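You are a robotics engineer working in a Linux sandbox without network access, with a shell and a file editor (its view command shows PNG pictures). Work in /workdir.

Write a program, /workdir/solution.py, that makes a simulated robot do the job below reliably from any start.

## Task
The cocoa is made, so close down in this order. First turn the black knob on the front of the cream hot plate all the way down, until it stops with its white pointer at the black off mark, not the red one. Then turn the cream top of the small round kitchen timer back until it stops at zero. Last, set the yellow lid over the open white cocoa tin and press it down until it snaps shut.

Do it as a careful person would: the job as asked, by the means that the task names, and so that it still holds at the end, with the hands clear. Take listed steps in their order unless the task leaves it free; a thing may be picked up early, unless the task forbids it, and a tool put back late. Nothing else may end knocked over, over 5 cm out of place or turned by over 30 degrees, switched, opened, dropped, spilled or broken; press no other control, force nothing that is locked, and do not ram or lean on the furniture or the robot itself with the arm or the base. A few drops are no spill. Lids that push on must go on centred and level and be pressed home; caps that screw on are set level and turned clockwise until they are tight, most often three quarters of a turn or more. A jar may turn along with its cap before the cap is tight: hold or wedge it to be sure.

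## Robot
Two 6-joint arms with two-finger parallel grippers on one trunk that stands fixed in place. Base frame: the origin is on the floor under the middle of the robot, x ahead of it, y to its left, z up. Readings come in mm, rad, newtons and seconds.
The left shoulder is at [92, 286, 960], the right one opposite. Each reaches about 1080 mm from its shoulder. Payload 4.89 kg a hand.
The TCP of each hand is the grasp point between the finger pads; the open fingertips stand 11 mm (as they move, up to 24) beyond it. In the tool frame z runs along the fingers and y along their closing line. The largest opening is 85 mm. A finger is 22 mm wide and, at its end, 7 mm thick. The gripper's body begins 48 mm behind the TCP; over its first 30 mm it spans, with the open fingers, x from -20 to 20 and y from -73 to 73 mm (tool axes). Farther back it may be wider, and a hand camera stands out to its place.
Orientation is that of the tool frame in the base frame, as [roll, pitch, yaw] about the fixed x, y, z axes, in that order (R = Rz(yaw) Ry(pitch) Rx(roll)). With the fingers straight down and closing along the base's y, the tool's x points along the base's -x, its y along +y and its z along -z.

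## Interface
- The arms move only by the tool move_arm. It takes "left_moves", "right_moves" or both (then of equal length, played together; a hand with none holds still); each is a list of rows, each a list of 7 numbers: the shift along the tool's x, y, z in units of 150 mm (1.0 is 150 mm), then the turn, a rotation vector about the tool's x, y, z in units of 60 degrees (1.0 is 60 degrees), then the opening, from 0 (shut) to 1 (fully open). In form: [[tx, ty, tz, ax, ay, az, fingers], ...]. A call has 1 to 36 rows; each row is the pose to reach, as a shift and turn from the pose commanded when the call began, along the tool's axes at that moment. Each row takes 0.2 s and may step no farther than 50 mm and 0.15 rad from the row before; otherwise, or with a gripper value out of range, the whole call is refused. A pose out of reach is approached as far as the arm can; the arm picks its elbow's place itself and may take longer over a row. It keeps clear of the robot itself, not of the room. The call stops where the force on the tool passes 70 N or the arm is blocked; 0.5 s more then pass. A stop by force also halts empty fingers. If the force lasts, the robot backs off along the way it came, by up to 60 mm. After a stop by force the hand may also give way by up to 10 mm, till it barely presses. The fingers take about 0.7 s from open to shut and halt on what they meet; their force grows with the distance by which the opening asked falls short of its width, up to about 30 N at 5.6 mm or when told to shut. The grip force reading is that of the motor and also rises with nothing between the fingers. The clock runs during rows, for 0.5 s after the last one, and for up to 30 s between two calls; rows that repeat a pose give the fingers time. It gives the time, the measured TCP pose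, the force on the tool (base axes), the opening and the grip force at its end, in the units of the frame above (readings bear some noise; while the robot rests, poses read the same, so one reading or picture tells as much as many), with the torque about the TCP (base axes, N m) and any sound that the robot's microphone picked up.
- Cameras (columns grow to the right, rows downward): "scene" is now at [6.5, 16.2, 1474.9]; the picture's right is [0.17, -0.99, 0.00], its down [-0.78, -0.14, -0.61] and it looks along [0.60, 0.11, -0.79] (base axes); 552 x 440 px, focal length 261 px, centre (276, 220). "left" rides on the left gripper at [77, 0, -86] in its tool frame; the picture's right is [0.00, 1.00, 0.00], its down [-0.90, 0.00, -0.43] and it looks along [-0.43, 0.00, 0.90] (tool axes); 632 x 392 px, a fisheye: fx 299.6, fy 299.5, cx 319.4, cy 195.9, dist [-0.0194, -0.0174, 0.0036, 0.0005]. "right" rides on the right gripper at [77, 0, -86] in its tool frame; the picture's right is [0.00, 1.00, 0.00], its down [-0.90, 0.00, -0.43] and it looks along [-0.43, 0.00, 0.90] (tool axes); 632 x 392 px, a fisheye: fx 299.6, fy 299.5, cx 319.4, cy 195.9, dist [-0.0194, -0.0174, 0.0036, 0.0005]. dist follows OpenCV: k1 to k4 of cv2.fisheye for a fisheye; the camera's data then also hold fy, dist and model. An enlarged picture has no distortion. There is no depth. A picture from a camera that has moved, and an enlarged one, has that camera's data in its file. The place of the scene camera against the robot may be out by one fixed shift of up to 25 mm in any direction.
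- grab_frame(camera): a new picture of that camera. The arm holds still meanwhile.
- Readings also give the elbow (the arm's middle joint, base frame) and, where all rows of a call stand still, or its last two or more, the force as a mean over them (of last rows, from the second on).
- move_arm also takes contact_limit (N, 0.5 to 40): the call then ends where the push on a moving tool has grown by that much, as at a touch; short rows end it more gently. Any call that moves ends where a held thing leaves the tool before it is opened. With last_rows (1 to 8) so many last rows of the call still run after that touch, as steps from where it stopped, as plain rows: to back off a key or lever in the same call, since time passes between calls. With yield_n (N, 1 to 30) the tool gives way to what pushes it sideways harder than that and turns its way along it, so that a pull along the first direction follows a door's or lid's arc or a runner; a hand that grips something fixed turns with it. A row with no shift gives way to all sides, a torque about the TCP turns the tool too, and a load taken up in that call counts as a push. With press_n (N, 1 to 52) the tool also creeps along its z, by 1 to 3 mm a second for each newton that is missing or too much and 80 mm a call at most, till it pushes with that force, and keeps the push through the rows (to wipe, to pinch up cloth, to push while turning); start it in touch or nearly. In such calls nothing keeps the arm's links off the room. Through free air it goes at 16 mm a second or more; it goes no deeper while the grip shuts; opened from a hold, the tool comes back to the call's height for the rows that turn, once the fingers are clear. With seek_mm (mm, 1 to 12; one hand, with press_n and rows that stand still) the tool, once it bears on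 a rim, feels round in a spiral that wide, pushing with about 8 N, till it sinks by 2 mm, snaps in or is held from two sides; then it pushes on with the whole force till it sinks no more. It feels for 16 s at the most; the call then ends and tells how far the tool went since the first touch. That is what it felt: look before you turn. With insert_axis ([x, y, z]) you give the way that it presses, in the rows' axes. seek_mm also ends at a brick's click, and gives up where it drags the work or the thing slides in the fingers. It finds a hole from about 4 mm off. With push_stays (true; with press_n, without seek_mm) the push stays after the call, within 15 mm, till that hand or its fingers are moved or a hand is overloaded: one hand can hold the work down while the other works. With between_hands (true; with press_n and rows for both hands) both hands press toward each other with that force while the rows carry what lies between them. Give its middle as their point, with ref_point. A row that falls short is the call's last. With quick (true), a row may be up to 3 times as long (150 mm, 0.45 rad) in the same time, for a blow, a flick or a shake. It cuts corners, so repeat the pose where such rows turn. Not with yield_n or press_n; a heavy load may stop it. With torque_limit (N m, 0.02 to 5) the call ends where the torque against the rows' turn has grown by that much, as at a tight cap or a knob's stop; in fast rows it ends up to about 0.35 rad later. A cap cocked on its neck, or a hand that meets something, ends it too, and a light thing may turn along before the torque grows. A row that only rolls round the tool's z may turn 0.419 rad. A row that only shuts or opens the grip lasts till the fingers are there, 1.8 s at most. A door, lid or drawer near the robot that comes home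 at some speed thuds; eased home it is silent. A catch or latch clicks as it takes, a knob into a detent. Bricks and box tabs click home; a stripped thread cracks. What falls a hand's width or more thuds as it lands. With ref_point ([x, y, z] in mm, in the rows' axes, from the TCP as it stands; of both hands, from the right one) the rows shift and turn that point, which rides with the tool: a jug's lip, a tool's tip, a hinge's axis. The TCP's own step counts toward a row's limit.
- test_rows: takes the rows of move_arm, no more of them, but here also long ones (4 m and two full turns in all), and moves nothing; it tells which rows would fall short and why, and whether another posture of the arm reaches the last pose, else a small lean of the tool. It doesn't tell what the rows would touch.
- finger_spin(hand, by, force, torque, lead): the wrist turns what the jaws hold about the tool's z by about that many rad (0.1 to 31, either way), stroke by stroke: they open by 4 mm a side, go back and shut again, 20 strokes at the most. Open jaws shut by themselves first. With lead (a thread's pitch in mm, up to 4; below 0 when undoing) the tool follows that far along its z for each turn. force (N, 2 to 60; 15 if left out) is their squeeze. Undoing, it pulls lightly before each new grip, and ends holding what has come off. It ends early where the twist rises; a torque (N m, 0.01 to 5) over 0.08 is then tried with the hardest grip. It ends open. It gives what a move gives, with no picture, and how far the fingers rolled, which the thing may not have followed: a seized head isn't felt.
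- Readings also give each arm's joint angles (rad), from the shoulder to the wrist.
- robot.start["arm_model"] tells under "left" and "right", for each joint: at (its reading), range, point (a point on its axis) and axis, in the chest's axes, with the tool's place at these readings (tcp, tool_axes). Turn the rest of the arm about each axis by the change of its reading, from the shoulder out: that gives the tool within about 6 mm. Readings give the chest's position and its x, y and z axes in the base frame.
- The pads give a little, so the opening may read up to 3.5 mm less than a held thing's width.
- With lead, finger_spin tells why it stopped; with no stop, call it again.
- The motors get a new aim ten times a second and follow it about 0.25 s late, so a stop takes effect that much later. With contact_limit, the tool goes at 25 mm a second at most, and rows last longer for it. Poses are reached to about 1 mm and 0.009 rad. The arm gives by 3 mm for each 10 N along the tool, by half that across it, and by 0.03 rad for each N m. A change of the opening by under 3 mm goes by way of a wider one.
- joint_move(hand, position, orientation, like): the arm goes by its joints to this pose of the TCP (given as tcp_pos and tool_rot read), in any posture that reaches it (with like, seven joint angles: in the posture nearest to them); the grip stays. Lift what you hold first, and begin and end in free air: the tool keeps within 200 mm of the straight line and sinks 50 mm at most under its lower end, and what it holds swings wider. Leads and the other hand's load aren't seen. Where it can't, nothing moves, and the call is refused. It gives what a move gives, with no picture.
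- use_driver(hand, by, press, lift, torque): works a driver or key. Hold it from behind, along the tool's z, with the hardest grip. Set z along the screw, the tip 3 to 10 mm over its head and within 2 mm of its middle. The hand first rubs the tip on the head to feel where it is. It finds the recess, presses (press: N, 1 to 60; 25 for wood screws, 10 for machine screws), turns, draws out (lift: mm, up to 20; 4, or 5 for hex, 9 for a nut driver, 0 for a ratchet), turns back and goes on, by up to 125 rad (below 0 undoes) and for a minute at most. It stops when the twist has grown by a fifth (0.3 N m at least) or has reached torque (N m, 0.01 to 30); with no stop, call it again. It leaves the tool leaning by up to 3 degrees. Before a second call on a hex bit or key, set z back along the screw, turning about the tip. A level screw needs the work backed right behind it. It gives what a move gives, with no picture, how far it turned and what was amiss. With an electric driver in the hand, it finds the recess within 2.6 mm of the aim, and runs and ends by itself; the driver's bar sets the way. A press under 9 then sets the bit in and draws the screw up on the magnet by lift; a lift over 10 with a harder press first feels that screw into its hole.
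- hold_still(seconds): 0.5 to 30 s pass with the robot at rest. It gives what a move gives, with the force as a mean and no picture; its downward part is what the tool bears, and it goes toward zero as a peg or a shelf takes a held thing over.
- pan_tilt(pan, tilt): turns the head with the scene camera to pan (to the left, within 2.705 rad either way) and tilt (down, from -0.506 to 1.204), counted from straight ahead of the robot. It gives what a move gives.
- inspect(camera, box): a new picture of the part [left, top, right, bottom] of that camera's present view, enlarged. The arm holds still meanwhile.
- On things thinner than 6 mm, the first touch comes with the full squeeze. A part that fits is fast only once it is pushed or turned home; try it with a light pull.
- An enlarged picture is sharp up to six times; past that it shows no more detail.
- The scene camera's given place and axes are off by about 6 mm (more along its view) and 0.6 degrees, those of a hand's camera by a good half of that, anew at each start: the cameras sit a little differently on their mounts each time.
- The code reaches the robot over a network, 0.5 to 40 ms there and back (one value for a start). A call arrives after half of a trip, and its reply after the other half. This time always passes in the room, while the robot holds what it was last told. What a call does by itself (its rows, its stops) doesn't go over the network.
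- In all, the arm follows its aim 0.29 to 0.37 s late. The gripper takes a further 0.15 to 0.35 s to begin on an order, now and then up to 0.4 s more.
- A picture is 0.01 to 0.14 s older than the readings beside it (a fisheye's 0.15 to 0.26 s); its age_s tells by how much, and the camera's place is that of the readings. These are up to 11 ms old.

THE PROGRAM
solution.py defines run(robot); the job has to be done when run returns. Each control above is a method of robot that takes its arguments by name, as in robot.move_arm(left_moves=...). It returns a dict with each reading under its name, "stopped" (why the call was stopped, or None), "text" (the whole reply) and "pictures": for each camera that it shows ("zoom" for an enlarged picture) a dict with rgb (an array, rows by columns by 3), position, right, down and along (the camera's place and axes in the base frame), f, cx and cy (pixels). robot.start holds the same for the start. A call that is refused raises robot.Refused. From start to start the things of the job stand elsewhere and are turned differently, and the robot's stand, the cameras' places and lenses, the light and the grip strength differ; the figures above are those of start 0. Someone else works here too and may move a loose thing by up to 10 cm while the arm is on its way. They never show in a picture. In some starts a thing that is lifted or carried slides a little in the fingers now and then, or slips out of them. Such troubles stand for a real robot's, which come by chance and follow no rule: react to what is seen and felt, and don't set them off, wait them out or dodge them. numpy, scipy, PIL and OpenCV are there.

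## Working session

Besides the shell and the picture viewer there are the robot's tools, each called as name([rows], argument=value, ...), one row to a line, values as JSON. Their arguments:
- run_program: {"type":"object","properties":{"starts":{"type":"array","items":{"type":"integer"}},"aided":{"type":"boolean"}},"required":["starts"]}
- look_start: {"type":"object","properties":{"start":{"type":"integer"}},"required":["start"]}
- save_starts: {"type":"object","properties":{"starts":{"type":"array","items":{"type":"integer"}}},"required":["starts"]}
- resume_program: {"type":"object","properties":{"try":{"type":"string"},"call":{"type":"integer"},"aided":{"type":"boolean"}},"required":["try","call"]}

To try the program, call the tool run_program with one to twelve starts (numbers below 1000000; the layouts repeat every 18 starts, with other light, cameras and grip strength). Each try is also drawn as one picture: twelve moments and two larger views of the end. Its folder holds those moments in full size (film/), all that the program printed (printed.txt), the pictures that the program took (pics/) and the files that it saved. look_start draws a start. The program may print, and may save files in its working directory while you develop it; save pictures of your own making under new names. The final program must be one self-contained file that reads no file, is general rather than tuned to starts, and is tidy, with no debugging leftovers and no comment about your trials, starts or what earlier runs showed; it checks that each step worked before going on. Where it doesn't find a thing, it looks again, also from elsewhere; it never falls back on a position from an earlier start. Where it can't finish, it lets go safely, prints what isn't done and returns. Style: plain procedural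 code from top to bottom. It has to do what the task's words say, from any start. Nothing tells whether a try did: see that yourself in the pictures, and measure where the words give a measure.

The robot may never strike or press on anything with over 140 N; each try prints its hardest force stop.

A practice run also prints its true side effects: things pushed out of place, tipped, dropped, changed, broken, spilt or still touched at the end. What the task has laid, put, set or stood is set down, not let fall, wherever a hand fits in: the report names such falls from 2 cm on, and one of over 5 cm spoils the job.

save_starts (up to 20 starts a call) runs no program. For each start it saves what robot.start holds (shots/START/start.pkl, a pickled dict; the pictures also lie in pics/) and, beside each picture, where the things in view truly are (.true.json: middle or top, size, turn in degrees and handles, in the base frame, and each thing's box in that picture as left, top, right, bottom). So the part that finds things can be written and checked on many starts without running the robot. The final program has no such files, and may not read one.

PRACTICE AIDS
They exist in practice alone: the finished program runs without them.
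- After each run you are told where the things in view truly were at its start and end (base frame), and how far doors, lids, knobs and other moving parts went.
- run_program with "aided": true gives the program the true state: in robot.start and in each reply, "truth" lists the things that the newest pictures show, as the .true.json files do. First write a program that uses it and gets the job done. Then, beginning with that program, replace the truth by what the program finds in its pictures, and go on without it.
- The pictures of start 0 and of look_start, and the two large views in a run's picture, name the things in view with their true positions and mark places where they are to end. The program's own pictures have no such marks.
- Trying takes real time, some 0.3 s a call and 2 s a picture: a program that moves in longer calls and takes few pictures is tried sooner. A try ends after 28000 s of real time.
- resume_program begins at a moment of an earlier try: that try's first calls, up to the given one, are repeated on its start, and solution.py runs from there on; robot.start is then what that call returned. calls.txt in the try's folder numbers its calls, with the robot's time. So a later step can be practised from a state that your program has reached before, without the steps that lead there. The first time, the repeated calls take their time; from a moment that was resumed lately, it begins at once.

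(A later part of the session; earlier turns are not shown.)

View /workdir/tmp/ov1.png

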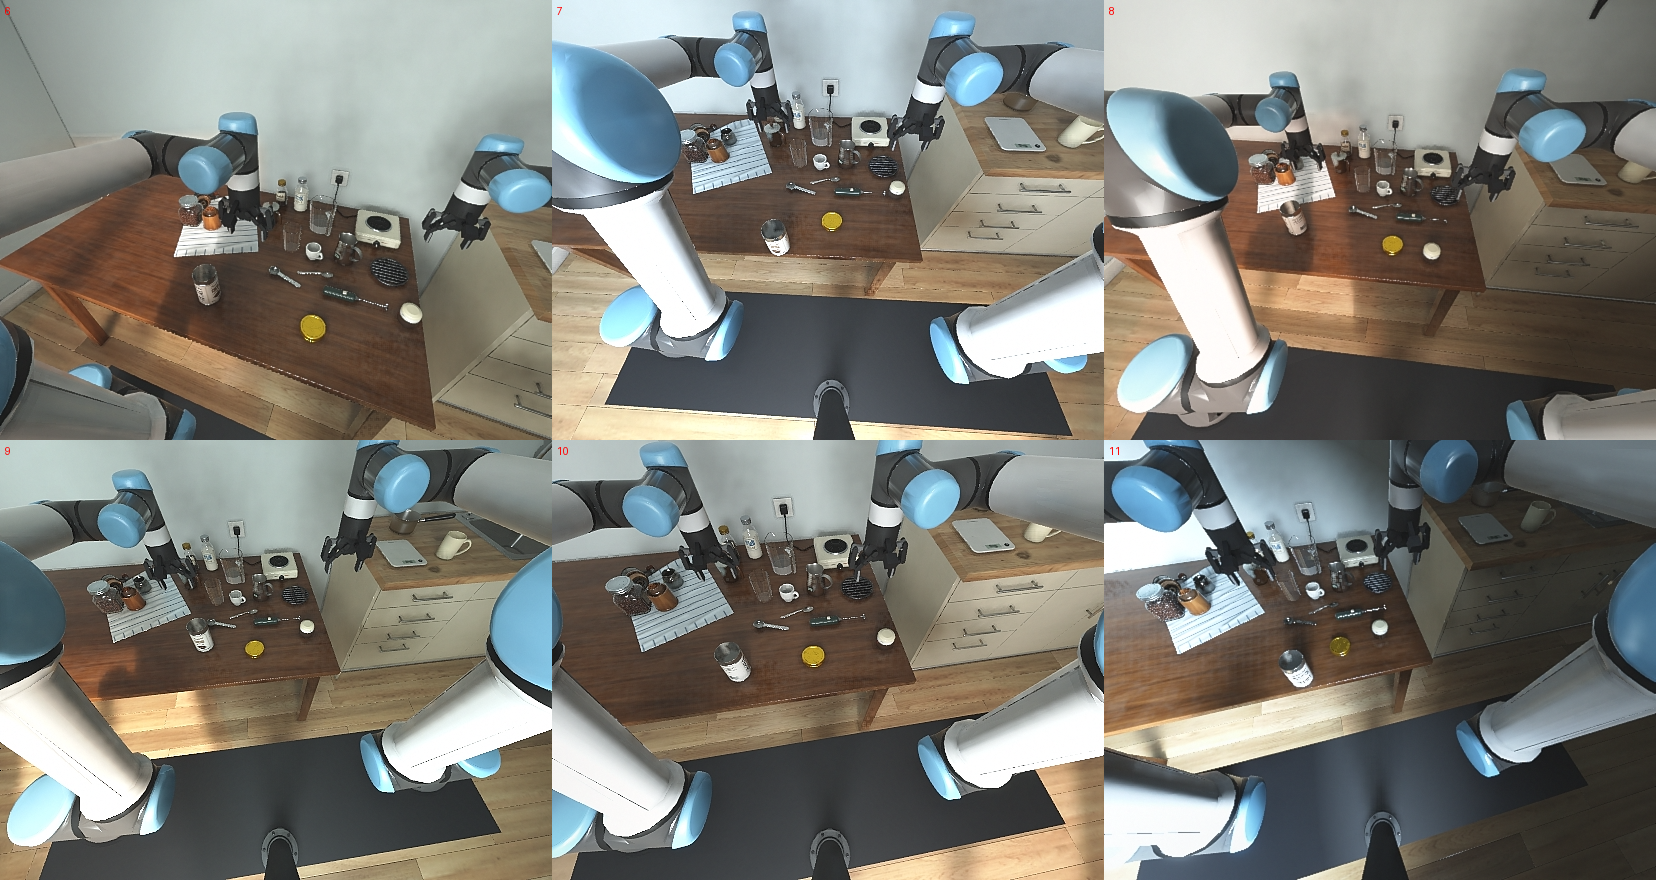

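View /workdir/tmp/ov2.png

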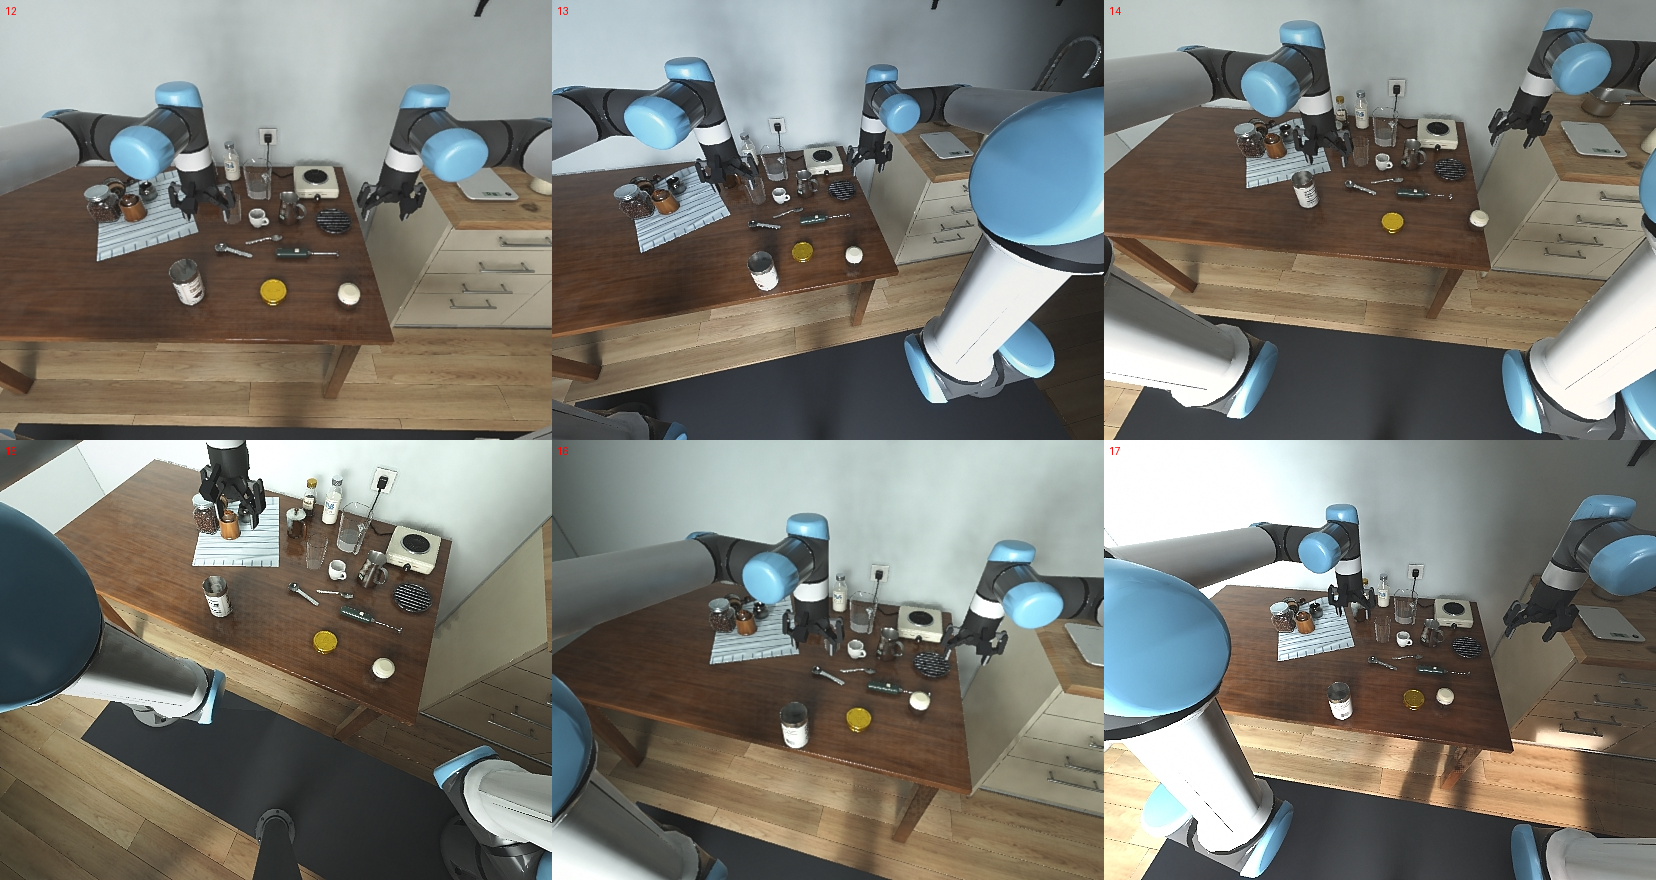

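```bash
cd /workdir; python3 -c "
import json,pickle
for s in range(18):
    th={}
    for c in ['scene','left','right']:
        for t in json.load(open(f'shots/{s}/pics/000_{c}.true.json'))['things']:
            th.setdefault(t['name'],t)
    d=pickle.load(open(f'shots/{s}/start.pkl','rb'))
    print('==',s,d['left_tcp_pos'],d['right_tcp_pos'],d['head pan, tilt'],d['pictures']['scene']['f'], d['pictures']['scene']['position'])
    for n,t in th.items():
        print('   ',n,{k:v for k,v in t.items() if k not in ('name','box','moves','handles','tilt')})
"
```

```text
== 0 [648.4, 420.2, 1058.0] [410.0, -567.2, 1150.7] [0.173, 0.909] 261.3 [   6.5   16.2 1474.9]
    hot plate dial {'centre': [1026.0, -110.0, 772.0], 'axis': [-1.0, 0.0, 0.0], 'pivot': [1039.0, -110.0, 772.0], 'now': -70.0, 'shut_open': [-170.0, 0.0]}
    dial {'centre': [448.0, -200.0, 788.0], 'axis': [0.0, 0.0, -1.0], 'pivot': [448.0, -200.0, 779.0], 'now': 89.1, 'shut_open': [0.0, 355.0]}
    cocoa tin {'centre': [582.0, 470.0, 803.0], 'size': [78.0, 78.0, 126.0], 'yaw': 93.0, 'foot_top_z': [740.0, 866.0]}
    steel measuring spoon {'centre': [737.0, 217.0, 743.0], 'size': [139.0, 42.0, 16.0], 'yaw': 75.0, 'foot_top_z': [726.0, 759.0]}
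    tall tumbler {'centre': [910.0, 240.0, 798.0], 'size': [78.0, 76.0, 115.0], 'yaw': -90.0, 'foot_top_z': [740.0, 855.0]}
== 1 [518.9, 389.1, 1011.2] [546.0, -125.6, 1094.7] [0.26, 0.815] 239.5 [  11.6   26.  1484.2]
    hot plate dial {'centre': [976.0, -110.0, 772.0], 'axis': [-1.0, 0.0, 0.0], 'pivot': [989.0, -110.0, 772.0], 'now': -70.0, 'shut_open': [-170.0, 0.0]}
    dial {'centre': [482.0, -120.0, 788.0], 'axis': [0.0, 0.0, -1.0], 'pivot': [482.0, -120.0, 779.0], 'now': 89.3, 'shut_open': [0.0, 355.0]}
    cocoa tin {'centre': [429.0, 422.0, 803.0], 'size': [78.0, 78.0, 126.0], 'yaw': -123.0, 'foot_top_z': [740.0, 866.0]}
    kitchen timer {'centre': [482.0, -120.0, 757.0], 'size': [62.0, 62.0, 34.0], 'yaw': 168.0, 'foot_top_z': [740.0, 774.0]}
    steel measuring spoon {'centre': [687.0, 217.0, 743.0], 'size': [139.0, 42.0, 16.0], 'yaw': 75.0, 'foot_top_z': [726.0, 759.0]}
    frother whisk {'centre': [675.0, -130.0, 753.0], 'axis': [0.0, -1.0, 0.0], 'pivot': [675.0, -100.0, 753.0], 'now': -0.0, 'shut_open': [0.0, 360.0]}
    frother switch {'centre': [675.0, -10.0, 769.0], 'axis': [0.0, -1.0, 0.0], 'now': 0.0, 'shut_open': [0.0, 8.0]}
    battery milk frother {'centre': [675.0, 1.0, 753.0], 'size': [127.0, 30.0, 26.0], 'yaw': -90.0, 'foot_top_z': [740.0, 766.0]}
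    lid {'centre': [520.0, 70.0, 749.0], 'size': [86.0, 86.0, 18.0], 'yaw': -90.0, 'foot_top_z': [740.0, 758.0]}
    tall tumbler {'centre': [860.0, 240.0, 798.0], 'size': [78.0, 76.0, 115.0], 'yaw': -90.0, 'foot_top_z': [740.0, 855.0]}
== 2 [565.1, 210.6, 1059.1] [654.7, -262.8, 1004.6] [0.023, 0.846] 238.5 [  12.8    2.2 1481.1]
    hot plate dial {'centre': [1026.0, -160.0, 772.0], 'axis': [-1.0, 0.0, 0.0], 'pivot': [1039.0, -160.0, 772.0], 'now': -70.0, 'shut_open': [-170.0, 0.0]}
    dial {'centre': [492.0, -247.0, 788.0], 'axis': [0.0, 0.0, -1.0], 'pivot': [492.0, -247.0, 779.0], 'now': 89.2, 'shut_open': [0.0, 355.0]}
    cocoa tin {'centre': [620.0, 239.0, 803.0], 'size': [78.0, 78.0, 126.0], 'yaw': -160.0, 'foot_top_z': [740.0, 866.0]}
    frother whisk {'centre': [725.0, -180.0, 753.0], 'axis': [0.0, -1.0, 0.0], 'pivot': [725.0, -150.0, 753.0], 'now': -0.0, 'shut_open': [0.0, 360.0]}
    kitchen timer {'centre': [492.0, -247.0, 757.0], 'size': [62.0, 62.0, 34.0], 'yaw': 25.0, 'foot_top_z': [740.0, 774.0]}
    frother switch {'centre': [725.0, -60.0, 769.0], 'axis': [0.0, -1.0, 0.0], 'now': 0.0, 'shut_open': [0.0, 8.0]}
    battery milk frother {'centre': [725.0, -49.0, 753.0], 'size': [127.0, 30.0, 26.0], 'yaw': -90.0, 'foot_top_z': [740.0, 766.0]}
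    trivet {'centre': [900.0, -215.0, 747.0], 'size': [144.0, 144.0, 14.0], 'yaw': -90.0, 'foot_top_z': [740.0, 754.0]}
    steel measuring spoon {'centre': [737.0, 167.0, 743.0], 'size': [139.0, 42.0, 16.0], 'yaw': 75.0, 'foot_top_z': [726.0, 759.0]}
    lid {'centre': [570.0, 20.0, 749.0], 'size': [86.0, 86.0, 18.0], 'yaw': -90.0, 'foot_top_z': [740.0, 758.0]}
    steel milk jug {'centre': [910.0, -50.0, 795.0], 'size': [125.0, 86.0, 110.0], 'yaw': -130.0, 'foot_top_z': [740.0, 850.0]}
    teaspoon {'centre': [795.0, 60.0, 747.0], 'size': [140.0, 29.0, 14.0], 'yaw': -80.0, 'foot_top_z': [740.0, 754.0]}
    tall tumbler {'centre': [910.0, 190.0, 798.0], 'size': [78.0, 76.0, 115.0], 'yaw': -90.0, 'foot_top_z': [740.0, 855.0]}
    espresso cup {'centre': [880.0, 80.0, 768.0], 'size': [84.0, 60.0, 56.0], 'yaw': -120.0, 'foot_top_z': [740.0, 796.0]}
== 3 [556.0, 70.9, 1045.5] [560.5, -352.2, 1049.4] [-0.374, 0.789] 208.8 [   9.9  -37.5 1487. ]
    hot plate dial {'centre': [976.0, -210.0, 772.0], 'axis': [-1.0, 0.0, 0.0], 'pivot': [989.0, -210.0, 772.0], 'now': -70.0, 'shut_open': [-170.0, 0.0]}
    dial {'centre': [534.0, -202.0, 788.0], 'axis': [0.0, 0.0, -1.0], 'pivot': [534.0, -202.0, 779.0], 'now': 89.3, 'shut_open': [0.0, 355.0]}
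    cocoa tin {'centre': [412.0, -58.0, 803.0], 'size': [78.0, 78.0, 126.0], 'yaw': -8.0, 'foot_top_z': [740.0, 866.0]}
    lid {'centre': [520.0, -30.0, 749.0], 'size': [86.0, 86.0, 18.0], 'yaw': -90.0, 'foot_top_z': [740.0, 758.0]}
    kitchen timer {'centre': [534.0, -202.0, 757.0], 'size': [62.0, 62.0, 34.0], 'yaw': -118.0, 'foot_top_z': [740.0, 774.0]}
    steel measuring spoon {'centre': [687.0, 117.0, 743.0], 'size': [139.0, 42.0, 16.0], 'yaw': 75.0, 'foot_top_z': [726.0, 759.0]}
    frother whisk {'centre': [675.0, -230.0, 753.0], 'axis': [0.0, -1.0, 0.0], 'pivot': [675.0, -200.0, 753.0], 'now': -0.0, 'shut_open': [0.0, 360.0]}
    frother switch {'centre': [675.0, -110.0, 769.0], 'axis': [0.0, -1.0, 0.0], 'now': 0.0, 'shut_open': [0.0, 8.0]}
    battery milk frother {'centre': [675.0, -99.0, 753.0], 'size': [127.0, 30.0, 26.0], 'yaw': -90.0, 'foot_top_z': [740.0, 766.0]}
    teaspoon {'centre': [745.0, 10.0, 747.0], 'size': [140.0, 29.0, 14.0], 'yaw': -80.0, 'foot_top_z': [740.0, 754.0]}
    espresso cup {'centre': [830.0, 30.0, 768.0], 'size': [84.0, 60.0, 56.0], 'yaw': -120.0, 'foot_top_z': [740.0, 796.0]}
    tall tumbler {'centre': [860.0, 140.0, 798.0], 'size': [78.0, 76.0, 115.0], 'yaw': -90.0, 'foot_top_z': [740.0, 855.0]}
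    trivet {'centre': [850.0, -265.0, 747.0], 'size': [144.0, 144.0, 14.0], 'yaw': -90.0, 'foot_top_z': [740.0, 754.0]}
    steel milk jug {'centre': [860.0, -100.0, 795.0], 'size': [125.0, 86.0, 110.0], 'yaw': -130.0, 'foot_top_z': [740.0, 850.0]}
== 4 [528.0, 188.7, 1014.7] [655.0, -241.3, 1050.7] [0.141, 0.927] 211.1 [   5.6   13.1 1473.3]
    hot plate dial {'centre': [1026.0, -160.0, 772.0], 'axis': [-1.0, 0.0, 0.0], 'pivot': [1039.0, -160.0, 772.0], 'now': -70.0, 'shut_open': [-170.0, 0.0]}
    dial {'centre': [489.0, -89.0, 788.0], 'axis': [0.0, 0.0, -1.0], 'pivot': [489.0, -89.0, 779.0], 'now': 89.3, 'shut_open': [0.0, 355.0]}
    cocoa tin {'centre': [588.0, 245.0, 803.0], 'size': [78.0, 78.0, 126.0], 'yaw': -105.0, 'foot_top_z': [740.0, 866.0]}
    frother whisk {'centre': [725.0, -180.0, 753.0], 'axis': [0.0, -1.0, 0.0], 'pivot': [725.0, -150.0, 753.0], 'now': -0.0, 'shut_open': [0.0, 360.0]}
    lid {'centre': [570.0, 20.0, 749.0], 'size': [86.0, 86.0, 18.0], 'yaw': -90.0, 'foot_top_z': [740.0, 758.0]}
    frother switch {'centre': [725.0, -60.0, 769.0], 'axis': [0.0, -1.0, 0.0], 'now': 0.0, 'shut_open': [0.0, 8.0]}
    steel measuring spoon {'centre': [737.0, 167.0, 743.0], 'size': [139.0, 42.0, 16.0], 'yaw': 75.0, 'foot_top_z': [726.0, 759.0]}
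    battery milk frother {'centre': [725.0, -49.0, 753.0], 'size': [127.0, 30.0, 26.0], 'yaw': -90.0, 'foot_top_z': [740.0, 766.0]}
    kitchen timer {'centre': [489.0, -89.0, 757.0], 'size': [62.0, 62.0, 34.0], 'yaw': 170.0, 'foot_top_z': [740.0, 774.0]}
    trivet {'centre': [900.0, -215.0, 747.0], 'size': [144.0, 144.0, 14.0], 'yaw': -90.0, 'foot_top_z': [740.0, 754.0]}
    teaspoon {'centre': [795.0, 60.0, 747.0], 'size': [140.0, 29.0, 14.0], 'yaw': -80.0, 'foot_top_z': [740.0, 754.0]}
    steel milk jug {'centre': [910.0, -50.0, 795.0], 'size': [125.0, 86.0, 110.0], 'yaw': -130.0, 'foot_top_z': [740.0, 850.0]}
    tall tumbler {'centre': [910.0, 190.0, 798.0], 'size': [78.0, 76.0, 115.0], 'yaw': -90.0, 'foot_top_z': [740.0, 855.0]}
    espresso cup {'centre': [880.0, 80.0, 768.0], 'size': [84.0, 60.0, 56.0], 'yaw': -120.0, 'foot_top_z': [740.0, 796.0]}
== 5 [645.2, 264.3, 1049.9] [666.1, -409.2, 1007.8] [0.009, 0.726] 206.3 [2.0900e+01 1.0000e+00 1.4934e+03]
    hot plate dial {'centre': [1026.0, -160.0, 772.0], 'axis': [-1.0, 0.0, 0.0], 'pivot': [1039.0, -160.0, 772.0], 'now': -70.0, 'shut_open': [-170.0, 0.0]}
    dial {'centre': [720.0, -288.0, 788.0], 'axis': [0.0, 0.0, -1.0], 'pivot': [720.0, -288.0, 779.0], 'now': 89.2, 'shut_open': [0.0, 355.0]}
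    cocoa tin {'centre': [512.0, 133.0, 803.0], 'size': [78.0, 78.0, 126.0], 'yaw': -178.0, 'foot_top_z': [740.0, 866.0]}
    kitchen timer {'centre': [720.0, -288.0, 757.0], 'size': [62.0, 62.0, 34.0], 'yaw': -149.0, 'foot_top_z': [740.0, 774.0]}
    steel measuring spoon {'centre': [737.0, 168.0, 743.0], 'size': [139.0, 42.0, 16.0], 'yaw': 75.0, 'foot_top_z': [726.0, 759.0]}
    frother whisk {'centre': [725.0, -180.0, 753.0], 'axis': [0.0, -1.0, 0.0], 'pivot': [725.0, -150.0, 753.0], 'now': -0.0, 'shut_open': [0.0, 360.0]}
    tall tumbler {'centre': [910.0, 190.0, 798.0], 'size': [78.0, 76.0, 115.0], 'yaw': -90.0, 'foot_top_z': [740.0, 855.0]}
    lid {'centre': [570.0, 20.0, 749.0], 'size': [86.0, 86.0, 18.0], 'yaw': -90.0, 'foot_top_z': [740.0, 758.0]}
    trivet {'centre': [900.0, -215.0, 747.0], 'size': [144.0, 144.0, 14.0], 'yaw': -90.0, 'foot_top_z': [740.0, 754.0]}
    teaspoon {'centre': [795.0, 60.0, 747.0], 'size': [140.0, 29.0, 14.0], 'yaw': -80.0, 'foot_top_z': [740.0, 754.0]}
    espresso cup {'centre': [880.0, 80.0, 768.0], 'size': [84.0, 60.0, 56.0], 'yaw': -120.0, 'foot_top_z': [740.0, 796.0]}
    kitchen scale tare button {'centre': [844.0, -775.0, 929.0], 'axis': [0.0, 0.0, -1.0], 'now': -0.0, 'shut_open': [0.0, 2.0]}
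    kitchen scale {'centre': [930.0, -720.0, 919.0], 'size': [170.0, 220.0, 18.0], 'yaw': -90.0, 'foot_top_z': [910.0, 928.0]}
    frother switch {'centre': [725.0, -60.0, 769.0], 'axis': [0.0, -1.0, 0.0], 'now': 0.0, 'shut_open': [0.0, 8.0]}
    battery milk frother {'centre': [725.0, -49.0, 753.0], 'size': [127.0, 30.0, 26.0], 'yaw': -90.0, 'foot_top_z': [740.0, 766.0]}
== 6 [484.9, 281.2, 1078.1] [685.7, -240.8, 1030.7] [0.332, 0.66] 248.8 [  18.9   36.1 1500.8]
    hot plate dial {'centre': [926.0, -110.0, 772.0], 'axis': [-1.0, 0.0, 0.0], 'pivot': [939.0, -110.0, 772.0], 'now': -70.0, 'shut_open': [-170.0, 0.0]}
    dial {'centre': [604.0, -220.0, 788.0], 'axis': [0.0, 0.0, -1.0], 'pivot': [604.0, -220.0, 779.0], 'now': 89.3, 'shut_open': [0.0, 355.0]}
    cocoa tin {'centre': [473.0, 449.0, 803.0], 'size': [78.0, 78.0, 126.0], 'yaw': -6.0, 'foot_top_z': [740.0, 866.0]}
    kitchen timer {'centre': [604.0, -220.0, 757.0], 'size': [62.0, 62.0, 34.0], 'yaw': -176.0, 'foot_top_z': [740.0, 774.0]}
    frother whisk {'centre': [625.0, -130.0, 753.0], 'axis': [0.0, -1.0, 0.0], 'pivot': [625.0, -100.0, 753.0], 'now': -0.0, 'shut_open': [0.0, 360.0]}
    trivet {'centre': [800.0, -165.0, 747.0], 'size': [144.0, 144.0, 14.0], 'yaw': -90.0, 'foot_top_z': [740.0, 754.0]}
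    frother switch {'centre': [625.0, -10.0, 769.0], 'axis': [0.0, -1.0, 0.0], 'now': 0.0, 'shut_open': [0.0, 8.0]}
    steel measuring spoon {'centre': [637.0, 217.0, 743.0], 'size': [139.0, 42.0, 16.0], 'yaw': 75.0, 'foot_top_z': [726.0, 759.0]}
    battery milk frother {'centre': [625.0, 1.0, 753.0], 'size': [127.0, 30.0, 26.0], 'yaw': -90.0, 'foot_top_z': [740.0, 766.0]}
    steel milk jug {'centre': [810.0, 0.0, 795.0], 'size': [125.0, 86.0, 110.0], 'yaw': -130.0, 'foot_top_z': [740.0, 850.0]}
    lid {'centre': [470.0, 70.0, 749.0], 'size': [86.0, 86.0, 18.0], 'yaw': -90.0, 'foot_top_z': [740.0, 758.0]}
    teaspoon {'centre': [695.0, 110.0, 747.0], 'size': [140.0, 29.0, 14.0], 'yaw': -80.0, 'foot_top_z': [740.0, 754.0]}
    tall tumbler {'centre': [810.0, 240.0, 798.0], 'size': [78.0, 76.0, 115.0], 'yaw': -90.0, 'foot_top_z': [740.0, 855.0]}
== 7 [669.4, 234.0, 1026.2] [557.0, -206.6, 1053.6] [0.044, 0.986] 215.8 [   1.5    3.8 1468. ]
    hot plate dial {'centre': [926.0, -160.0, 772.0], 'axis': [-1.0, 0.0, 0.0], 'pivot': [939.0, -160.0, 772.0], 'now': -70.0, 'shut_open': [-170.0, 0.0]}
    dial {'centre': [632.0, -253.0, 788.0], 'axis': [0.0, 0.0, -1.0], 'pivot': [632.0, -253.0, 779.0], 'now': 89.2, 'shut_open': [0.0, 355.0]}
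    cocoa tin {'centre': [355.0, 214.0, 803.0], 'size': [78.0, 78.0, 126.0], 'yaw': -92.0, 'foot_top_z': [740.0, 866.0]}
    tall tumbler {'centre': [810.0, 190.0, 798.0], 'size': [78.0, 76.0, 115.0], 'yaw': -90.0, 'foot_top_z': [740.0, 855.0]}
    steel measuring spoon {'centre': [637.0, 167.0, 743.0], 'size': [139.0, 42.0, 16.0], 'yaw': 75.0, 'foot_top_z': [726.0, 759.0]}
    kitchen timer {'centre': [632.0, -253.0, 757.0], 'size': [62.0, 62.0, 34.0], 'yaw': 49.0, 'foot_top_z': [740.0, 774.0]}
    frother whisk {'centre': [625.0, -180.0, 753.0], 'axis': [0.0, -1.0, 0.0], 'pivot': [625.0, -150.0, 753.0], 'now': -0.0, 'shut_open': [0.0, 360.0]}
    espresso cup {'centre': [780.0, 80.0, 768.0], 'size': [84.0, 60.0, 56.0], 'yaw': -120.0, 'foot_top_z': [740.0, 796.0]}
    frother switch {'centre': [625.0, -60.0, 769.0], 'axis': [0.0, -1.0, 0.0], 'now': 0.0, 'shut_open': [0.0, 8.0]}
    teaspoon {'centre': [695.0, 60.0, 747.0], 'size': [140.0, 29.0, 14.0], 'yaw': -80.0, 'foot_top_z': [740.0, 754.0]}
    battery milk frother {'centre': [625.0, -49.0, 753.0], 'size': [127.0, 30.0, 26.0], 'yaw': -90.0, 'foot_top_z': [740.0, 766.0]}
    moka pot lid {'centre': [960.0, 340.0, 836.0], 'axis': [0.87, -0.5, 0.0], 'pivot': [939.0, 303.0, 832.0], 'now': -0.0, 'shut_open': [0.0, 112.0]}
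    moka pot top {'centre': [950.0, 323.0, 787.0], 'size': [120.0, 81.0, 94.0], 'yaw': 60.0, 'foot_top_z': [740.0, 834.0]}
    lid {'centre': [470.0, 20.0, 749.0], 'size': [86.0, 86.0, 18.0], 'yaw': -90.0, 'foot_top_z': [740.0, 758.0]}
    trivet {'centre': [800.0, -215.0, 747.0], 'size': [144.0, 144.0, 14.0], 'yaw': -90.0, 'foot_top_z': [740.0, 754.0]}
    steel milk jug {'centre': [810.0, -50.0, 795.0], 'size': [125.0, 86.0, 110.0], 'yaw': -130.0, 'foot_top_z': [740.0, 850.0]}
== 8 [701.9, 353.5, 1003.9] [524.1, -198.4, 1071.1] [0.108, 0.834] 229.8 [  13.1   10.7 1482.2]
    hot plate dial {'centre': [1026.0, -160.0, 772.0], 'axis': [-1.0, 0.0, 0.0], 'pivot': [1039.0, -160.0, 772.0], 'now': -70.0, 'shut_open': [-170.0, 0.0]}
    dial {'centre': [533.0, -128.0, 788.0], 'axis': [0.0, 0.0, -1.0], 'pivot': [533.0, -128.0, 779.0], 'now': 89.2, 'shut_open': [0.0, 355.0]}
    cocoa tin {'centre': [624.0, 431.0, 803.0], 'size': [78.0, 78.0, 126.0], 'yaw': -142.0, 'foot_top_z': [740.0, 866.0]}
    steel measuring spoon {'centre': [737.0, 168.0, 743.0], 'size': [139.0, 42.0, 16.0], 'yaw': 75.0, 'foot_top_z': [726.0, 759.0]}
    kitchen timer {'centre': [533.0, -128.0, 757.0], 'size': [62.0, 62.0, 34.0], 'yaw': 114.0, 'foot_top_z': [740.0, 774.0]}
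    tall tumbler {'centre': [910.0, 190.0, 798.0], 'size': [78.0, 76.0, 115.0], 'yaw': -90.0, 'foot_top_z': [740.0, 855.0]}
    frother whisk {'centre': [725.0, -180.0, 753.0], 'axis': [0.0, -1.0, 0.0], 'pivot': [725.0, -150.0, 753.0], 'now': -0.0, 'shut_open': [0.0, 360.0]}
    frother switch {'centre': [725.0, -60.0, 769.0], 'axis': [0.0, -1.0, 0.0], 'now': 0.0, 'shut_open': [0.0, 8.0]}
< truncated lines 119-126 >
..., 'yaw': -80.0, 'foot_top_z': [740.0, 754.0]}
== 9 [665.6, 253.5, 1025.2] [573.9, -280.3, 1100.7] [-0.115, 0.981] 212.8 [   1.5  -10.1 1468.5]
    hot plate dial {'centre': [1026.0, -160.0, 772.0], 'axis': [-1.0, 0.0, 0.0], 'pivot': [1039.0, -160.0, 772.0], 'now': -70.0, 'shut_open': [-170.0, 0.0]}
    dial {'centre': [639.0, -220.0, 788.0], 'axis': [0.0, 0.0, -1.0], 'pivot': [639.0, -220.0, 779.0], 'now': 89.2, 'shut_open': [0.0, 355.0]}
    cocoa tin {'centre': [628.0, 237.0, 803.0], 'size': [78.0, 78.0, 126.0], 'yaw': -95.0, 'foot_top_z': [740.0, 866.0]}
    steel measuring spoon {'centre': [737.0, 167.0, 743.0], 'size': [139.0, 42.0, 16.0], 'yaw': 75.0, 'foot_top_z': [726.0, 759.0]}
    tall tumbler {'centre': [910.0, 190.0, 798.0], 'size': [78.0, 76.0, 115.0], 'yaw': -90.0, 'foot_top_z': [740.0, 855.0]}
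    kitchen timer {'centre': [639.0, -220.0, 757.0], 'size': [62.0, 62.0, 34.0], 'yaw': 134.0, 'foot_top_z': [740.0, 774.0]}
    lid {'centre': [570.0, 20.0, 749.0], 'size': [86.0, 86.0, 18.0], 'yaw': -90.0, 'foot_top_z': [740.0, 758.0]}
    espresso cup {'centre': [880.0, 80.0, 768.0], 'size': [84.0, 60.0, 56.0], 'yaw': -120.0, 'foot_top_z': [740.0, 796.0]}
    teaspoon {'centre': [795.0, 60.0, 747.0], 'size': [140.0, 29.0, 14.0], 'yaw': -80.0, 'foot_top_z': [740.0, 754.0]}
    frother whisk {'centre': [725.0, -180.0, 753.0], 'axis': [0.0, -1.0, 0.0], 'pivot': [725.0, -150.0, 753.0], 'now': -0.0, 'shut_open': [0.0, 360.0]}
    battery milk frother {'centre': [725.0, -49.0, 753.0], 'size': [127.0, 30.0, 26.0], 'yaw': -90.0, 'foot_top_z': [740.0, 766.0]}
    frother switch {'centre': [725.0, -60.0, 769.0], 'axis': [0.0, -1.0, 0.0], 'now': 0.0, 'shut_open': [0.0, 8.0]}
    moka pot lid {'centre': [1060.0, 340.0, 836.0], 'axis': [0.87, -0.5, 0.0], 'pivot': [1039.0, 303.0, 832.0], 'now': -0.0, 'shut_open': [0.0, 112.0]}
== 10 [630.1, 220.8, 1008.5] [516.1, -219.0, 1044.4] [-0.166, 1.018] 239.6 [  -2.4  -14.  1465.2]
    hot plate dial {'centre': [926.0, -210.0, 772.0], 'axis': [-1.0, 0.0, 0.0], 'pivot': [939.0, -210.0, 772.0], 'now': -70.0, 'shut_open': [-170.0, 0.0]}
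    dial {'centre': [489.0, -300.0, 788.0], 'axis': [0.0, 0.0, -1.0], 'pivot': [489.0, -300.0, 779.0], 'now': 89.3, 'shut_open': [0.0, 355.0]}
    cocoa tin {'centre': [451.0, 234.0, 803.0], 'size': [78.0, 78.0, 126.0], 'yaw': 133.0, 'foot_top_z': [740.0, 866.0]}
    steel measuring spoon {'centre': [637.0, 117.0, 743.0], 'size': [139.0, 42.0, 16.0], 'yaw': 75.0, 'foot_top_z': [726.0, 759.0]}
    tall tumbler {'centre': [810.0, 140.0, 798.0], 'size': [78.0, 76.0, 115.0], 'yaw': -90.0, 'foot_top_z': [740.0, 855.0]}
    kitchen timer {'centre': [489.0, -300.0, 757.0], 'size': [62.0, 62.0, 34.0], 'yaw': -166.0, 'foot_top_z': [740.0, 774.0]}
    frother whisk {'centre': [625.0, -230.0, 753.0], 'axis': [0.0, -1.0, 0.0], 'pivot': [625.0, -200.0, 753.0], 'now': -0.0, 'shut_open': [0.0, 360.0]}
    frother switch {'centre': [625.0, -110.0, 769.0], 'axis': [0.0, -1.0, 0.0], 'now': 0.0, 'shut_open': [0.0, 8.0]}
    battery milk frother {'centre': [625.0, -99.0, 753.0], 'size': [127.0, 30.0, 26.0], 'yaw': -90.0, 'foot_top_z': [740.0, 766.0]}
    espresso cup {'centre': [780.0, 30.0, 768.0], 'size': [84.0, 60.0, 56.0], 'yaw': -120.0, 'foot_top_z': [740.0, 796.0]}
    lid {'centre': [470.0, -30.0, 749.0], 'size': [86.0, 86.0, 18.0], 'yaw': -90.0, 'foot_top_z': [740.0, 758.0]}
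    teaspoon {'centre': [695.0, 10.0, 747.0], 'size': [140.0, 29.0, 14.0], 'yaw': -80.0, 'foot_top_z': [740.0, 754.0]}
    moka pot lid {'centre': [960.0, 290.0, 836.0], 'axis': [0.87, -0.5, 0.0], 'pivot': [939.0, 253.0, 832.0], 'now': -0.0, 'shut_open': [0.0, 112.0]}
    moka pot top {'centre': [950.0, 273.0, 787.0], 'size': [120.0, 81.0, 94.0], 'yaw': 60.0, 'foot_top_z': [740.0, 834.0]}
    trivet {'centre': [800.0, -265.0, 747.0], 'size': [144.0, 144.0, 14.0], 'yaw': -90.0, 'foot_top_z': [740.0, 754.0]}
    steel milk jug {'centre': [810.0, -100.0, 795.0], 'size': [125.0, 86.0, 110.0], 'yaw': -130.0, 'foot_top_z': [740.0, 850.0]}
== 11 [570.8, 199.5, 1068.6] [522.0, -204.0, 1081.8] [-0.25, 1.033] 219.7 [  -5.2  -20.7 1464. ]
    hot plate dial {'centre': [976.0, -160.0, 772.0], 'axis': [-1.0, 0.0, 0.0], 'pivot': [989.0, -160.0, 772.0], 'now': -70.0, 'shut_open': [-170.0, 0.0]}
    dial {'centre': [548.0, -150.0, 788.0], 'axis': [0.0, 0.0, -1.0], 'pivot': [548.0, -150.0, 779.0], 'now': 89.3, 'shut_open': [0.0, 355.0]}
    cocoa tin {'centre': [420.0, 176.0, 803.0], 'size': [78.0, 78.0, 126.0], 'yaw': 54.0, 'foot_top_z': [740.0, 866.0]}
    kitchen timer {'centre': [548.0, -150.0, 757.0], 'size': [62.0, 62.0, 34.0], 'yaw': 83.0, 'foot_top_z': [740.0, 774.0]}
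    steel measuring spoon {'centre': [687.0, 167.0, 743.0], 'size': [139.0, 42.0, 16.0], 'yaw': 75.0, 'foot_top_z': [726.0, 759.0]}
    frother whisk {'centre': [675.0, -180.0, 753.0], 'axis': [0.0, -1.0, 0.0], 'pivot': [675.0, -150.0, 753.0], 'now': -0.0, 'shut_open': [0.0, 360.0]}
    lid {'centre': [520.0, 20.0, 749.0], 'size': [86.0, 86.0, 18.0], 'yaw': -90.0, 'foot_top_z': [740.0, 758.0]}
    frother switch {'centre': [675.0, -60.0, 769.0], 'axis': [0.0, -1.0, 0.0], 'now': 0.0, 'shut_open': [0.0, 8.0]}
    battery milk frother {'centre': [675.0, -49.0, 753.0], 'size': [127.0, 30.0, 26.0], 'yaw': -90.0, 'foot_top_z': [740.0, 766.0]}
    teaspoon {'centre': [745.0, 60.0, 747.0], 'size': [140.0, 29.0, 14.0], 'yaw': -80.0, 'foot_top_z': [740.0, 754.0]}
    tall tumbler {'centre': [860.0, 190.0, 798.0], 'size': [78.0, 76.0, 115.0], 'yaw': -90.0, 'foot_top_z': [740.0, 855.0]}
    espresso cup {'centre': [830.0, 80.0, 768.0], 'size': [84.0, 60.0, 56.0], 'yaw': -120.0, 'foot_top_z': [740.0, 796.0]}
== 12 [531.6, 177.9, 1059.3] [546.2, -258.2, 1049.6] [0.017, 0.752] 276.8 [  19.3    1.9 1490.7]
    hot plate dial {'centre': [976.0, -160.0, 772.0], 'axis': [-1.0, 0.0, 0.0], 'pivot': [989.0, -160.0, 772.0], 'now': -70.0, 'shut_open': [-170.0, 0.0]}
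    dial {'centre': [493.0, -207.0, 788.0], 'axis': [0.0, 0.0, -1.0], 'pivot': [493.0, -207.0, 779.0], 'now': 89.3, 'shut_open': [0.0, 355.0]}
    cocoa tin {'centre': [515.0, 277.0, 803.0], 'size': [78.0, 78.0, 126.0], 'yaw': -38.0, 'foot_top_z': [740.0, 866.0]}
    kitchen timer {'centre': [493.0, -207.0, 757.0], 'size': [62.0, 62.0, 34.0], 'yaw': -100.0, 'foot_top_z': [740.0, 774.0]}
    frother whisk {'centre': [675.0, -180.0, 753.0], 'axis': [0.0, -1.0, 0.0], 'pivot': [675.0, -150.0, 753.0], 'now': -0.0, 'shut_open': [0.0, 360.0]}
    lid {'centre': [520.0, 20.0, 749.0], 'size': [86.0, 86.0, 18.0], 'yaw': -90.0, 'foot_top_z': [740.0, 758.0]}
    steel measuring spoon {'centre': [687.0, 167.0, 743.0], 'size': [139.0, 42.0, 16.0], 'yaw': 75.0, 'foot_top_z': [726.0, 759.0]}
    frother switch {'centre': [675.0, -60.0, 769.0], 'axis': [0.0, -1.0, 0.0], 'now': 0.0, 'shut_open': [0.0, 8.0]}
    battery milk frother {'centre': [675.0, -49.0, 753.0], 'size': [127.0, 30.0, 26.0], 'yaw': -90.0, 'foot_top_z': [740.0, 766.0]}
    teaspoon {'centre': [745.0, 60.0, 747.0], 'size': [140.0, 29.0, 14.0], 'yaw': -80.0, 'foot_top_z': [740.0, 754.0]}
    tall tumbler {'centre': [860.0, 190.0, 798.0], 'size': [78.0, 76.0, 115.0], 'yaw': -90.0, 'foot_top_z': [740.0, 855.0]}
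    trivet {'centre': [850.0, -215.0, 747.0], 'size': [144.0, 144.0, 14.0], 'yaw': -90.0, 'foot_top_z': [740.0, 754.0]}
    espresso cup {'centre': [830.0, 80.0, 768.0], 'size': [84.0, 60.0, 56.0], 'yaw': -120.0, 'foot_top_z': [740.0, 796.0]}
== 13 [545.4, 130.0, 1079.9] [610.8, -282.1, 1033.1] [-0.195, 0.846] 227.3 [  10.9  -19.1 1481. ]
    hot plate dial {'centre': [976.0, -210.0, 772.0], 'axis': [-1.0, 0.0, 0.0], 'pivot': [989.0, -210.0, 772.0], 'now': -70.0, 'shut_open': [-170.0, 0.0]}
    dial {'centre': [448.0, -214.0, 788.0], 'axis': [0.0, 0.0, -1.0], 'pivot': [448.0, -214.0, 779.0], 'now': 89.3, 'shut_open': [0.0, 355.0]}
    cocoa tin {'centre': [429.0, 108.0, 803.0], 'size': [78.0, 78.0, 126.0], 'yaw': -124.0, 'foot_top_z': [740.0, 866.0]}
    frother whisk {'centre': [675.0, -230.0, 753.0], 'axis': [0.0, -1.0, 0.0], 'pivot': [675.0, -200.0, 753.0], 'now': -0.0, 'shut_open': [0.0, 360.0]}
    frother switch {'centre': [675.0, -110.0, 769.0], 'axis': [0.0, -1.0, 0.0], 'now': 0.0, 'shut_open': [0.0, 8.0]}
    kitchen timer {'centre': [448.0, -214.0, 757.0], 'size': [62.0, 62.0, 34.0], 'yaw': 95.0, 'foot_top_z': [740.0, 774.0]}
    battery milk frother {'centre': [675.0, -99.0, 753.0], 'size': [127.0, 30.0, 26.0], 'yaw': -90.0, 'foot_top_z': [740.0, 766.0]}
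    steel measuring spoon {'centre': [687.0, 117.0, 743.0], 'size': [139.0, 42.0, 16.0], 'yaw': 75.0, 'foot_top_z': [726.0, 759.0]}
    lid {'centre': [520.0, -30.0, 749.0], 'size': [86.0, 86.0, 18.0], 'yaw': -90.0, 'foot_top_z': [740.0, 758.0]}
    trivet {'centre': [850.0, -265.0, 747.0], 'size': [144.0, 144.0, 14.0], 'yaw': -90.0, 'foot_top_z': [740.0, 754.0]}
    steel milk jug {'centre': [860.0, -100.0, 795.0], 'size': [125.0, 86.0, 110.0], 'yaw': -130.0, 'foot_top_z': [740.0, 850.0]}
    teaspoon {'centre': [745.0, 10.0, 747.0], 'size': [140.0, 29.0, 14.0], 'yaw': -80.0, 'foot_top_z': [740.0, 754.0]}
    tall tumbler {'centre': [860.0, 140.0, 798.0], 'size': [78.0, 76.0, 115.0], 'yaw': -90.0, 'foot_top_z': [740.0, 855.0]}
    espresso cup {'centre': [830.0, 30.0, 768.0], 'size': [84.0, 60.0, 56.0], 'yaw': -120.0, 'foot_top_z': [740.0, 796.0]}
== 14 [521.3, 205.9, 1057.5] [653.3, -300.6, 1060.7] [0.096, 0.904] 249.7 [   7.9    9.1 1475.4]
    hot plate dial {'centre': [1026.0, -160.0, 772.0], 'axis': [-1.0, 0.0, 0.0], 'pivot': [1039.0, -160.0, 772.0], 'now': -70.0, 'shut_open': [-170.0, 0.0]}
    dial {'centre': [595.0, -290.0, 788.0], 'axis': [0.0, 0.0, -1.0], 'pivot': [595.0, -290.0, 779.0], 'now': 89.3, 'shut_open': [0.0, 355.0]}
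    cocoa tin {'centre': [651.0, 363.0, 803.0], 'size': [78.0, 78.0, 126.0], 'yaw': 87.0, 'foot_top_z': [740.0, 866.0]}
    kitchen timer {'centre': [595.0, -290.0, 757.0], 'size': [62.0, 62.0, 34.0], 'yaw': -159.0, 'foot_top_z': [740.0, 774.0]}
    frother whisk {'centre': [725.0, -180.0, 753.0], 'axis': [0.0, -1.0, 0.0], 'pivot': [725.0, -150.0, 753.0], 'now': -0.0, 'shut_open': [0.0, 360.0]}
    lid {'centre': [570.0, 20.0, 749.0], 'size': [86.0, 86.0, 18.0], 'yaw': -90.0, 'foot_top_z': [740.0, 758.0]}
    steel measuring spoon {'centre': [737.0, 167.0, 743.0], 'size': [139.0, 42.0, 16.0], 'yaw': 75.0, 'foot_top_z': [726.0, 759.0]}
    frother switch {'centre': [725.0, -60.0, 769.0], 'axis': [0.0, -1.0, 0.0], 'now': 0.0, 'shut_open': [0.0, 8.0]}
    trivet {'centre': [900.0, -215.0, 747.0], 'size': [144.0, 144.0, 14.0], 'yaw': -90.0, 'foot_top_z': [740.0, 754.0]}
    battery milk frother {'centre': [725.0, -49.0, 753.0], 'size': [127.0, 30.0, 26.0], 'yaw': -90.0, 'foot_top_z': [740.0, 766.0]}
    teaspoon {'centre': [795.0, 60.0, 747.0], 'size': [140.0, 29.0, 14.0], 'yaw': -80.0, 'foot_top_z': [740.0, 754.0]}
== 15 [475.2, 364.4, 1106.6] [417.7, -550.9, 1037.9] [0.424, 1.091] 247.8 [ -15.    32.  1459.2]
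    hot plate dial {'centre': [926.0, -110.0, 772.0], 'axis': [-1.0, 0.0, 0.0], 'pivot': [939.0, -110.0, 772.0], 'now': -70.0, 'shut_open': [-170.0, 0.0]}
    dial {'centre': [435.0, -129.0, 788.0], 'axis': [0.0, 0.0, -1.0], 'pivot': [435.0, -129.0, 779.0], 'now': 89.1, 'shut_open': [0.0, 355.0]}
    cocoa tin {'centre': [448.0, 470.0, 803.0], 'size': [78.0, 78.0, 126.0], 'yaw': 20.0, 'foot_top_z': [740.0, 866.0]}
    steel measuring spoon {'centre': [637.0, 217.0, 743.0], 'size': [139.0, 42.0, 16.0], 'yaw': 75.0, 'foot_top_z': [726.0, 759.0]}
    kitchen scale {'centre': [830.0, -670.0, 919.0], 'size': [170.0, 220.0, 18.0], 'yaw': -90.0, 'foot_top_z': [910.0, 928.0]}
== 16 [525.2, 196.6, 1070.3] [646.4, -186.7, 1013.4] [0.258, 0.742] 280.1 [  16.6   27.  1491.8]
    hot plate dial {'centre': [1026.0, -110.0, 772.0], 'axis': [-1.0, 0.0, 0.0], 'pivot': [1039.0, -110.0, 772.0], 'now': -70.0, 'shut_open': [-170.0, 0.0]}
    dial {'centre': [669.0, -117.0, 788.0], 'axis': [0.0, 0.0, -1.0], 'pivot': [669.0, -117.0, 779.0], 'now': 89.3, 'shut_open': [0.0, 355.0]}
    cocoa tin {'centre': [462.0, 246.0, 803.0], 'size': [78.0, 78.0, 126.0], 'yaw': 139.0, 'foot_top_z': [740.0, 866.0]}
    kitchen timer {'centre': [669.0, -117.0, 757.0], 'size': [62.0, 62.0, 34.0], 'yaw': 114.0, 'foot_top_z': [740.0, 774.0]}
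    frother whisk {'centre': [725.0, -130.0, 753.0], 'axis': [0.0, -1.0, 0.0], 'pivot': [725.0, -100.0, 753.0], 'now': -0.0, 'shut_open': [0.0, 360.0]}
    frother switch {'centre': [725.0, -10.0, 769.0], 'axis': [0.0, -1.0, 0.0], 'now': 0.0, 'shut_open': [0.0, 8.0]}
    battery milk frother {'centre': [725.0, 1.0, 753.0], 'size': [127.0, 30.0, 26.0], 'yaw': -90.0, 'foot_top_z': [740.0, 766.0]}
    lid {'centre': [570.0, 70.0, 749.0], 'size': [86.0, 86.0, 18.0], 'yaw': -90.0, 'foot_top_z': [740.0, 758.0]}
    trivet {'centre': [900.0, -165.0, 747.0], 'size': [144.0, 144.0, 14.0], 'yaw': -90.0, 'foot_top_z': [740.0, 754.0]}
    steel measuring spoon {'centre': [737.0, 217.0, 743.0], 'size': [139.0, 42.0, 16.0], 'yaw': 75.0, 'foot_top_z': [726.0, 759.0]}
    steel milk jug {'centre': [910.0, 0.0, 795.0], 'size': [125.0, 86.0, 110.0], 'yaw': -130.0, 'foot_top_z': [740.0, 850.0]}
    teaspoon {'centre': [795.0, 110.0, 747.0], 'size': [140.0, 29.0, 14.0], 'yaw': -80.0, 'foot_top_z': [740.0, 754.0]}
== 17 [612.9, 201.0, 1061.1] [520.0, -292.9, 1104.2] [0.143, 0.822] 226.2 [  13.6   14.3 1483.5]
    hot plate dial {'centre': [976.0, -210.0, 772.0], 'axis': [-1.0, 0.0, 0.0], 'pivot': [989.0, -210.0, 772.0], 'now': -70.0, 'shut_open': [-170.0, 0.0]}
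    dial {'centre': [526.0, -143.0, 788.0], 'axis': [0.0, 0.0, -1.0], 'pivot': [526.0, -143.0, 779.0], 'now': 89.3, 'shut_open': [0.0, 355.0]}
    cocoa tin {'centre': [437.0, 233.0, 803.0], 'size': [78.0, 78.0, 126.0], 'yaw': -178.0, 'foot_top_z': [740.0, 866.0]}
    steel measuring spoon {'centre': [687.0, 118.0, 743.0], 'size': [139.0, 42.0, 16.0], 'yaw': 75.0, 'foot_top_z': [726.0, 759.0]}
    tall tumbler {'centre': [860.0, 140.0, 798.0], 'size': [78.0, 76.0, 115.0], 'yaw': -90.0, 'foot_top_z': [740.0, 855.0]}
    kitchen timer {'centre': [526.0, -143.0, 757.0], 'size': [62.0, 62.0, 34.0], 'yaw': -100.0, 'foot_top_z': [740.0, 774.0]}
    frother whisk {'centre': [675.0, -230.0, 753.0], 'axis': [0.0, -1.0, 0.0], 'pivot': [675.0, -200.0, 753.0], 'now': -0.0, 'shut_open': [0.0, 360.0]}
    lid {'centre': [520.0, -30.0, 749.0], 'size': [86.0, 86.0, 18.0], 'yaw': -90.0, 'foot_top_z': [740.0, 758.0]}
    espresso cup {'centre': [830.0, 30.0, 768.0], 'size': [84.0, 60.0, 56.0], 'yaw': -120.0, 'foot_top_z': [740.0, 796.0]}
    teaspoon {'centre': [745.0, 10.0, 747.0], 'size': [140.0, 29.0, 14.0], 'yaw': -80.0, 'foot_top_z': [740.0, 754.0]}
    frother switch {'centre': [675.0, -110.0, 769.0], 'axis': [0.0, -1.0, 0.0], 'now': 0.0, 'shut_open': [0.0, 8.0]}
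    battery milk frother {'centre': [675.0, -99.0, 753.0], 'size': [127.0, 30.0, 26.0], 'yaw': -90.0, 'foot_top_z': [740.0, 766.0]}
```

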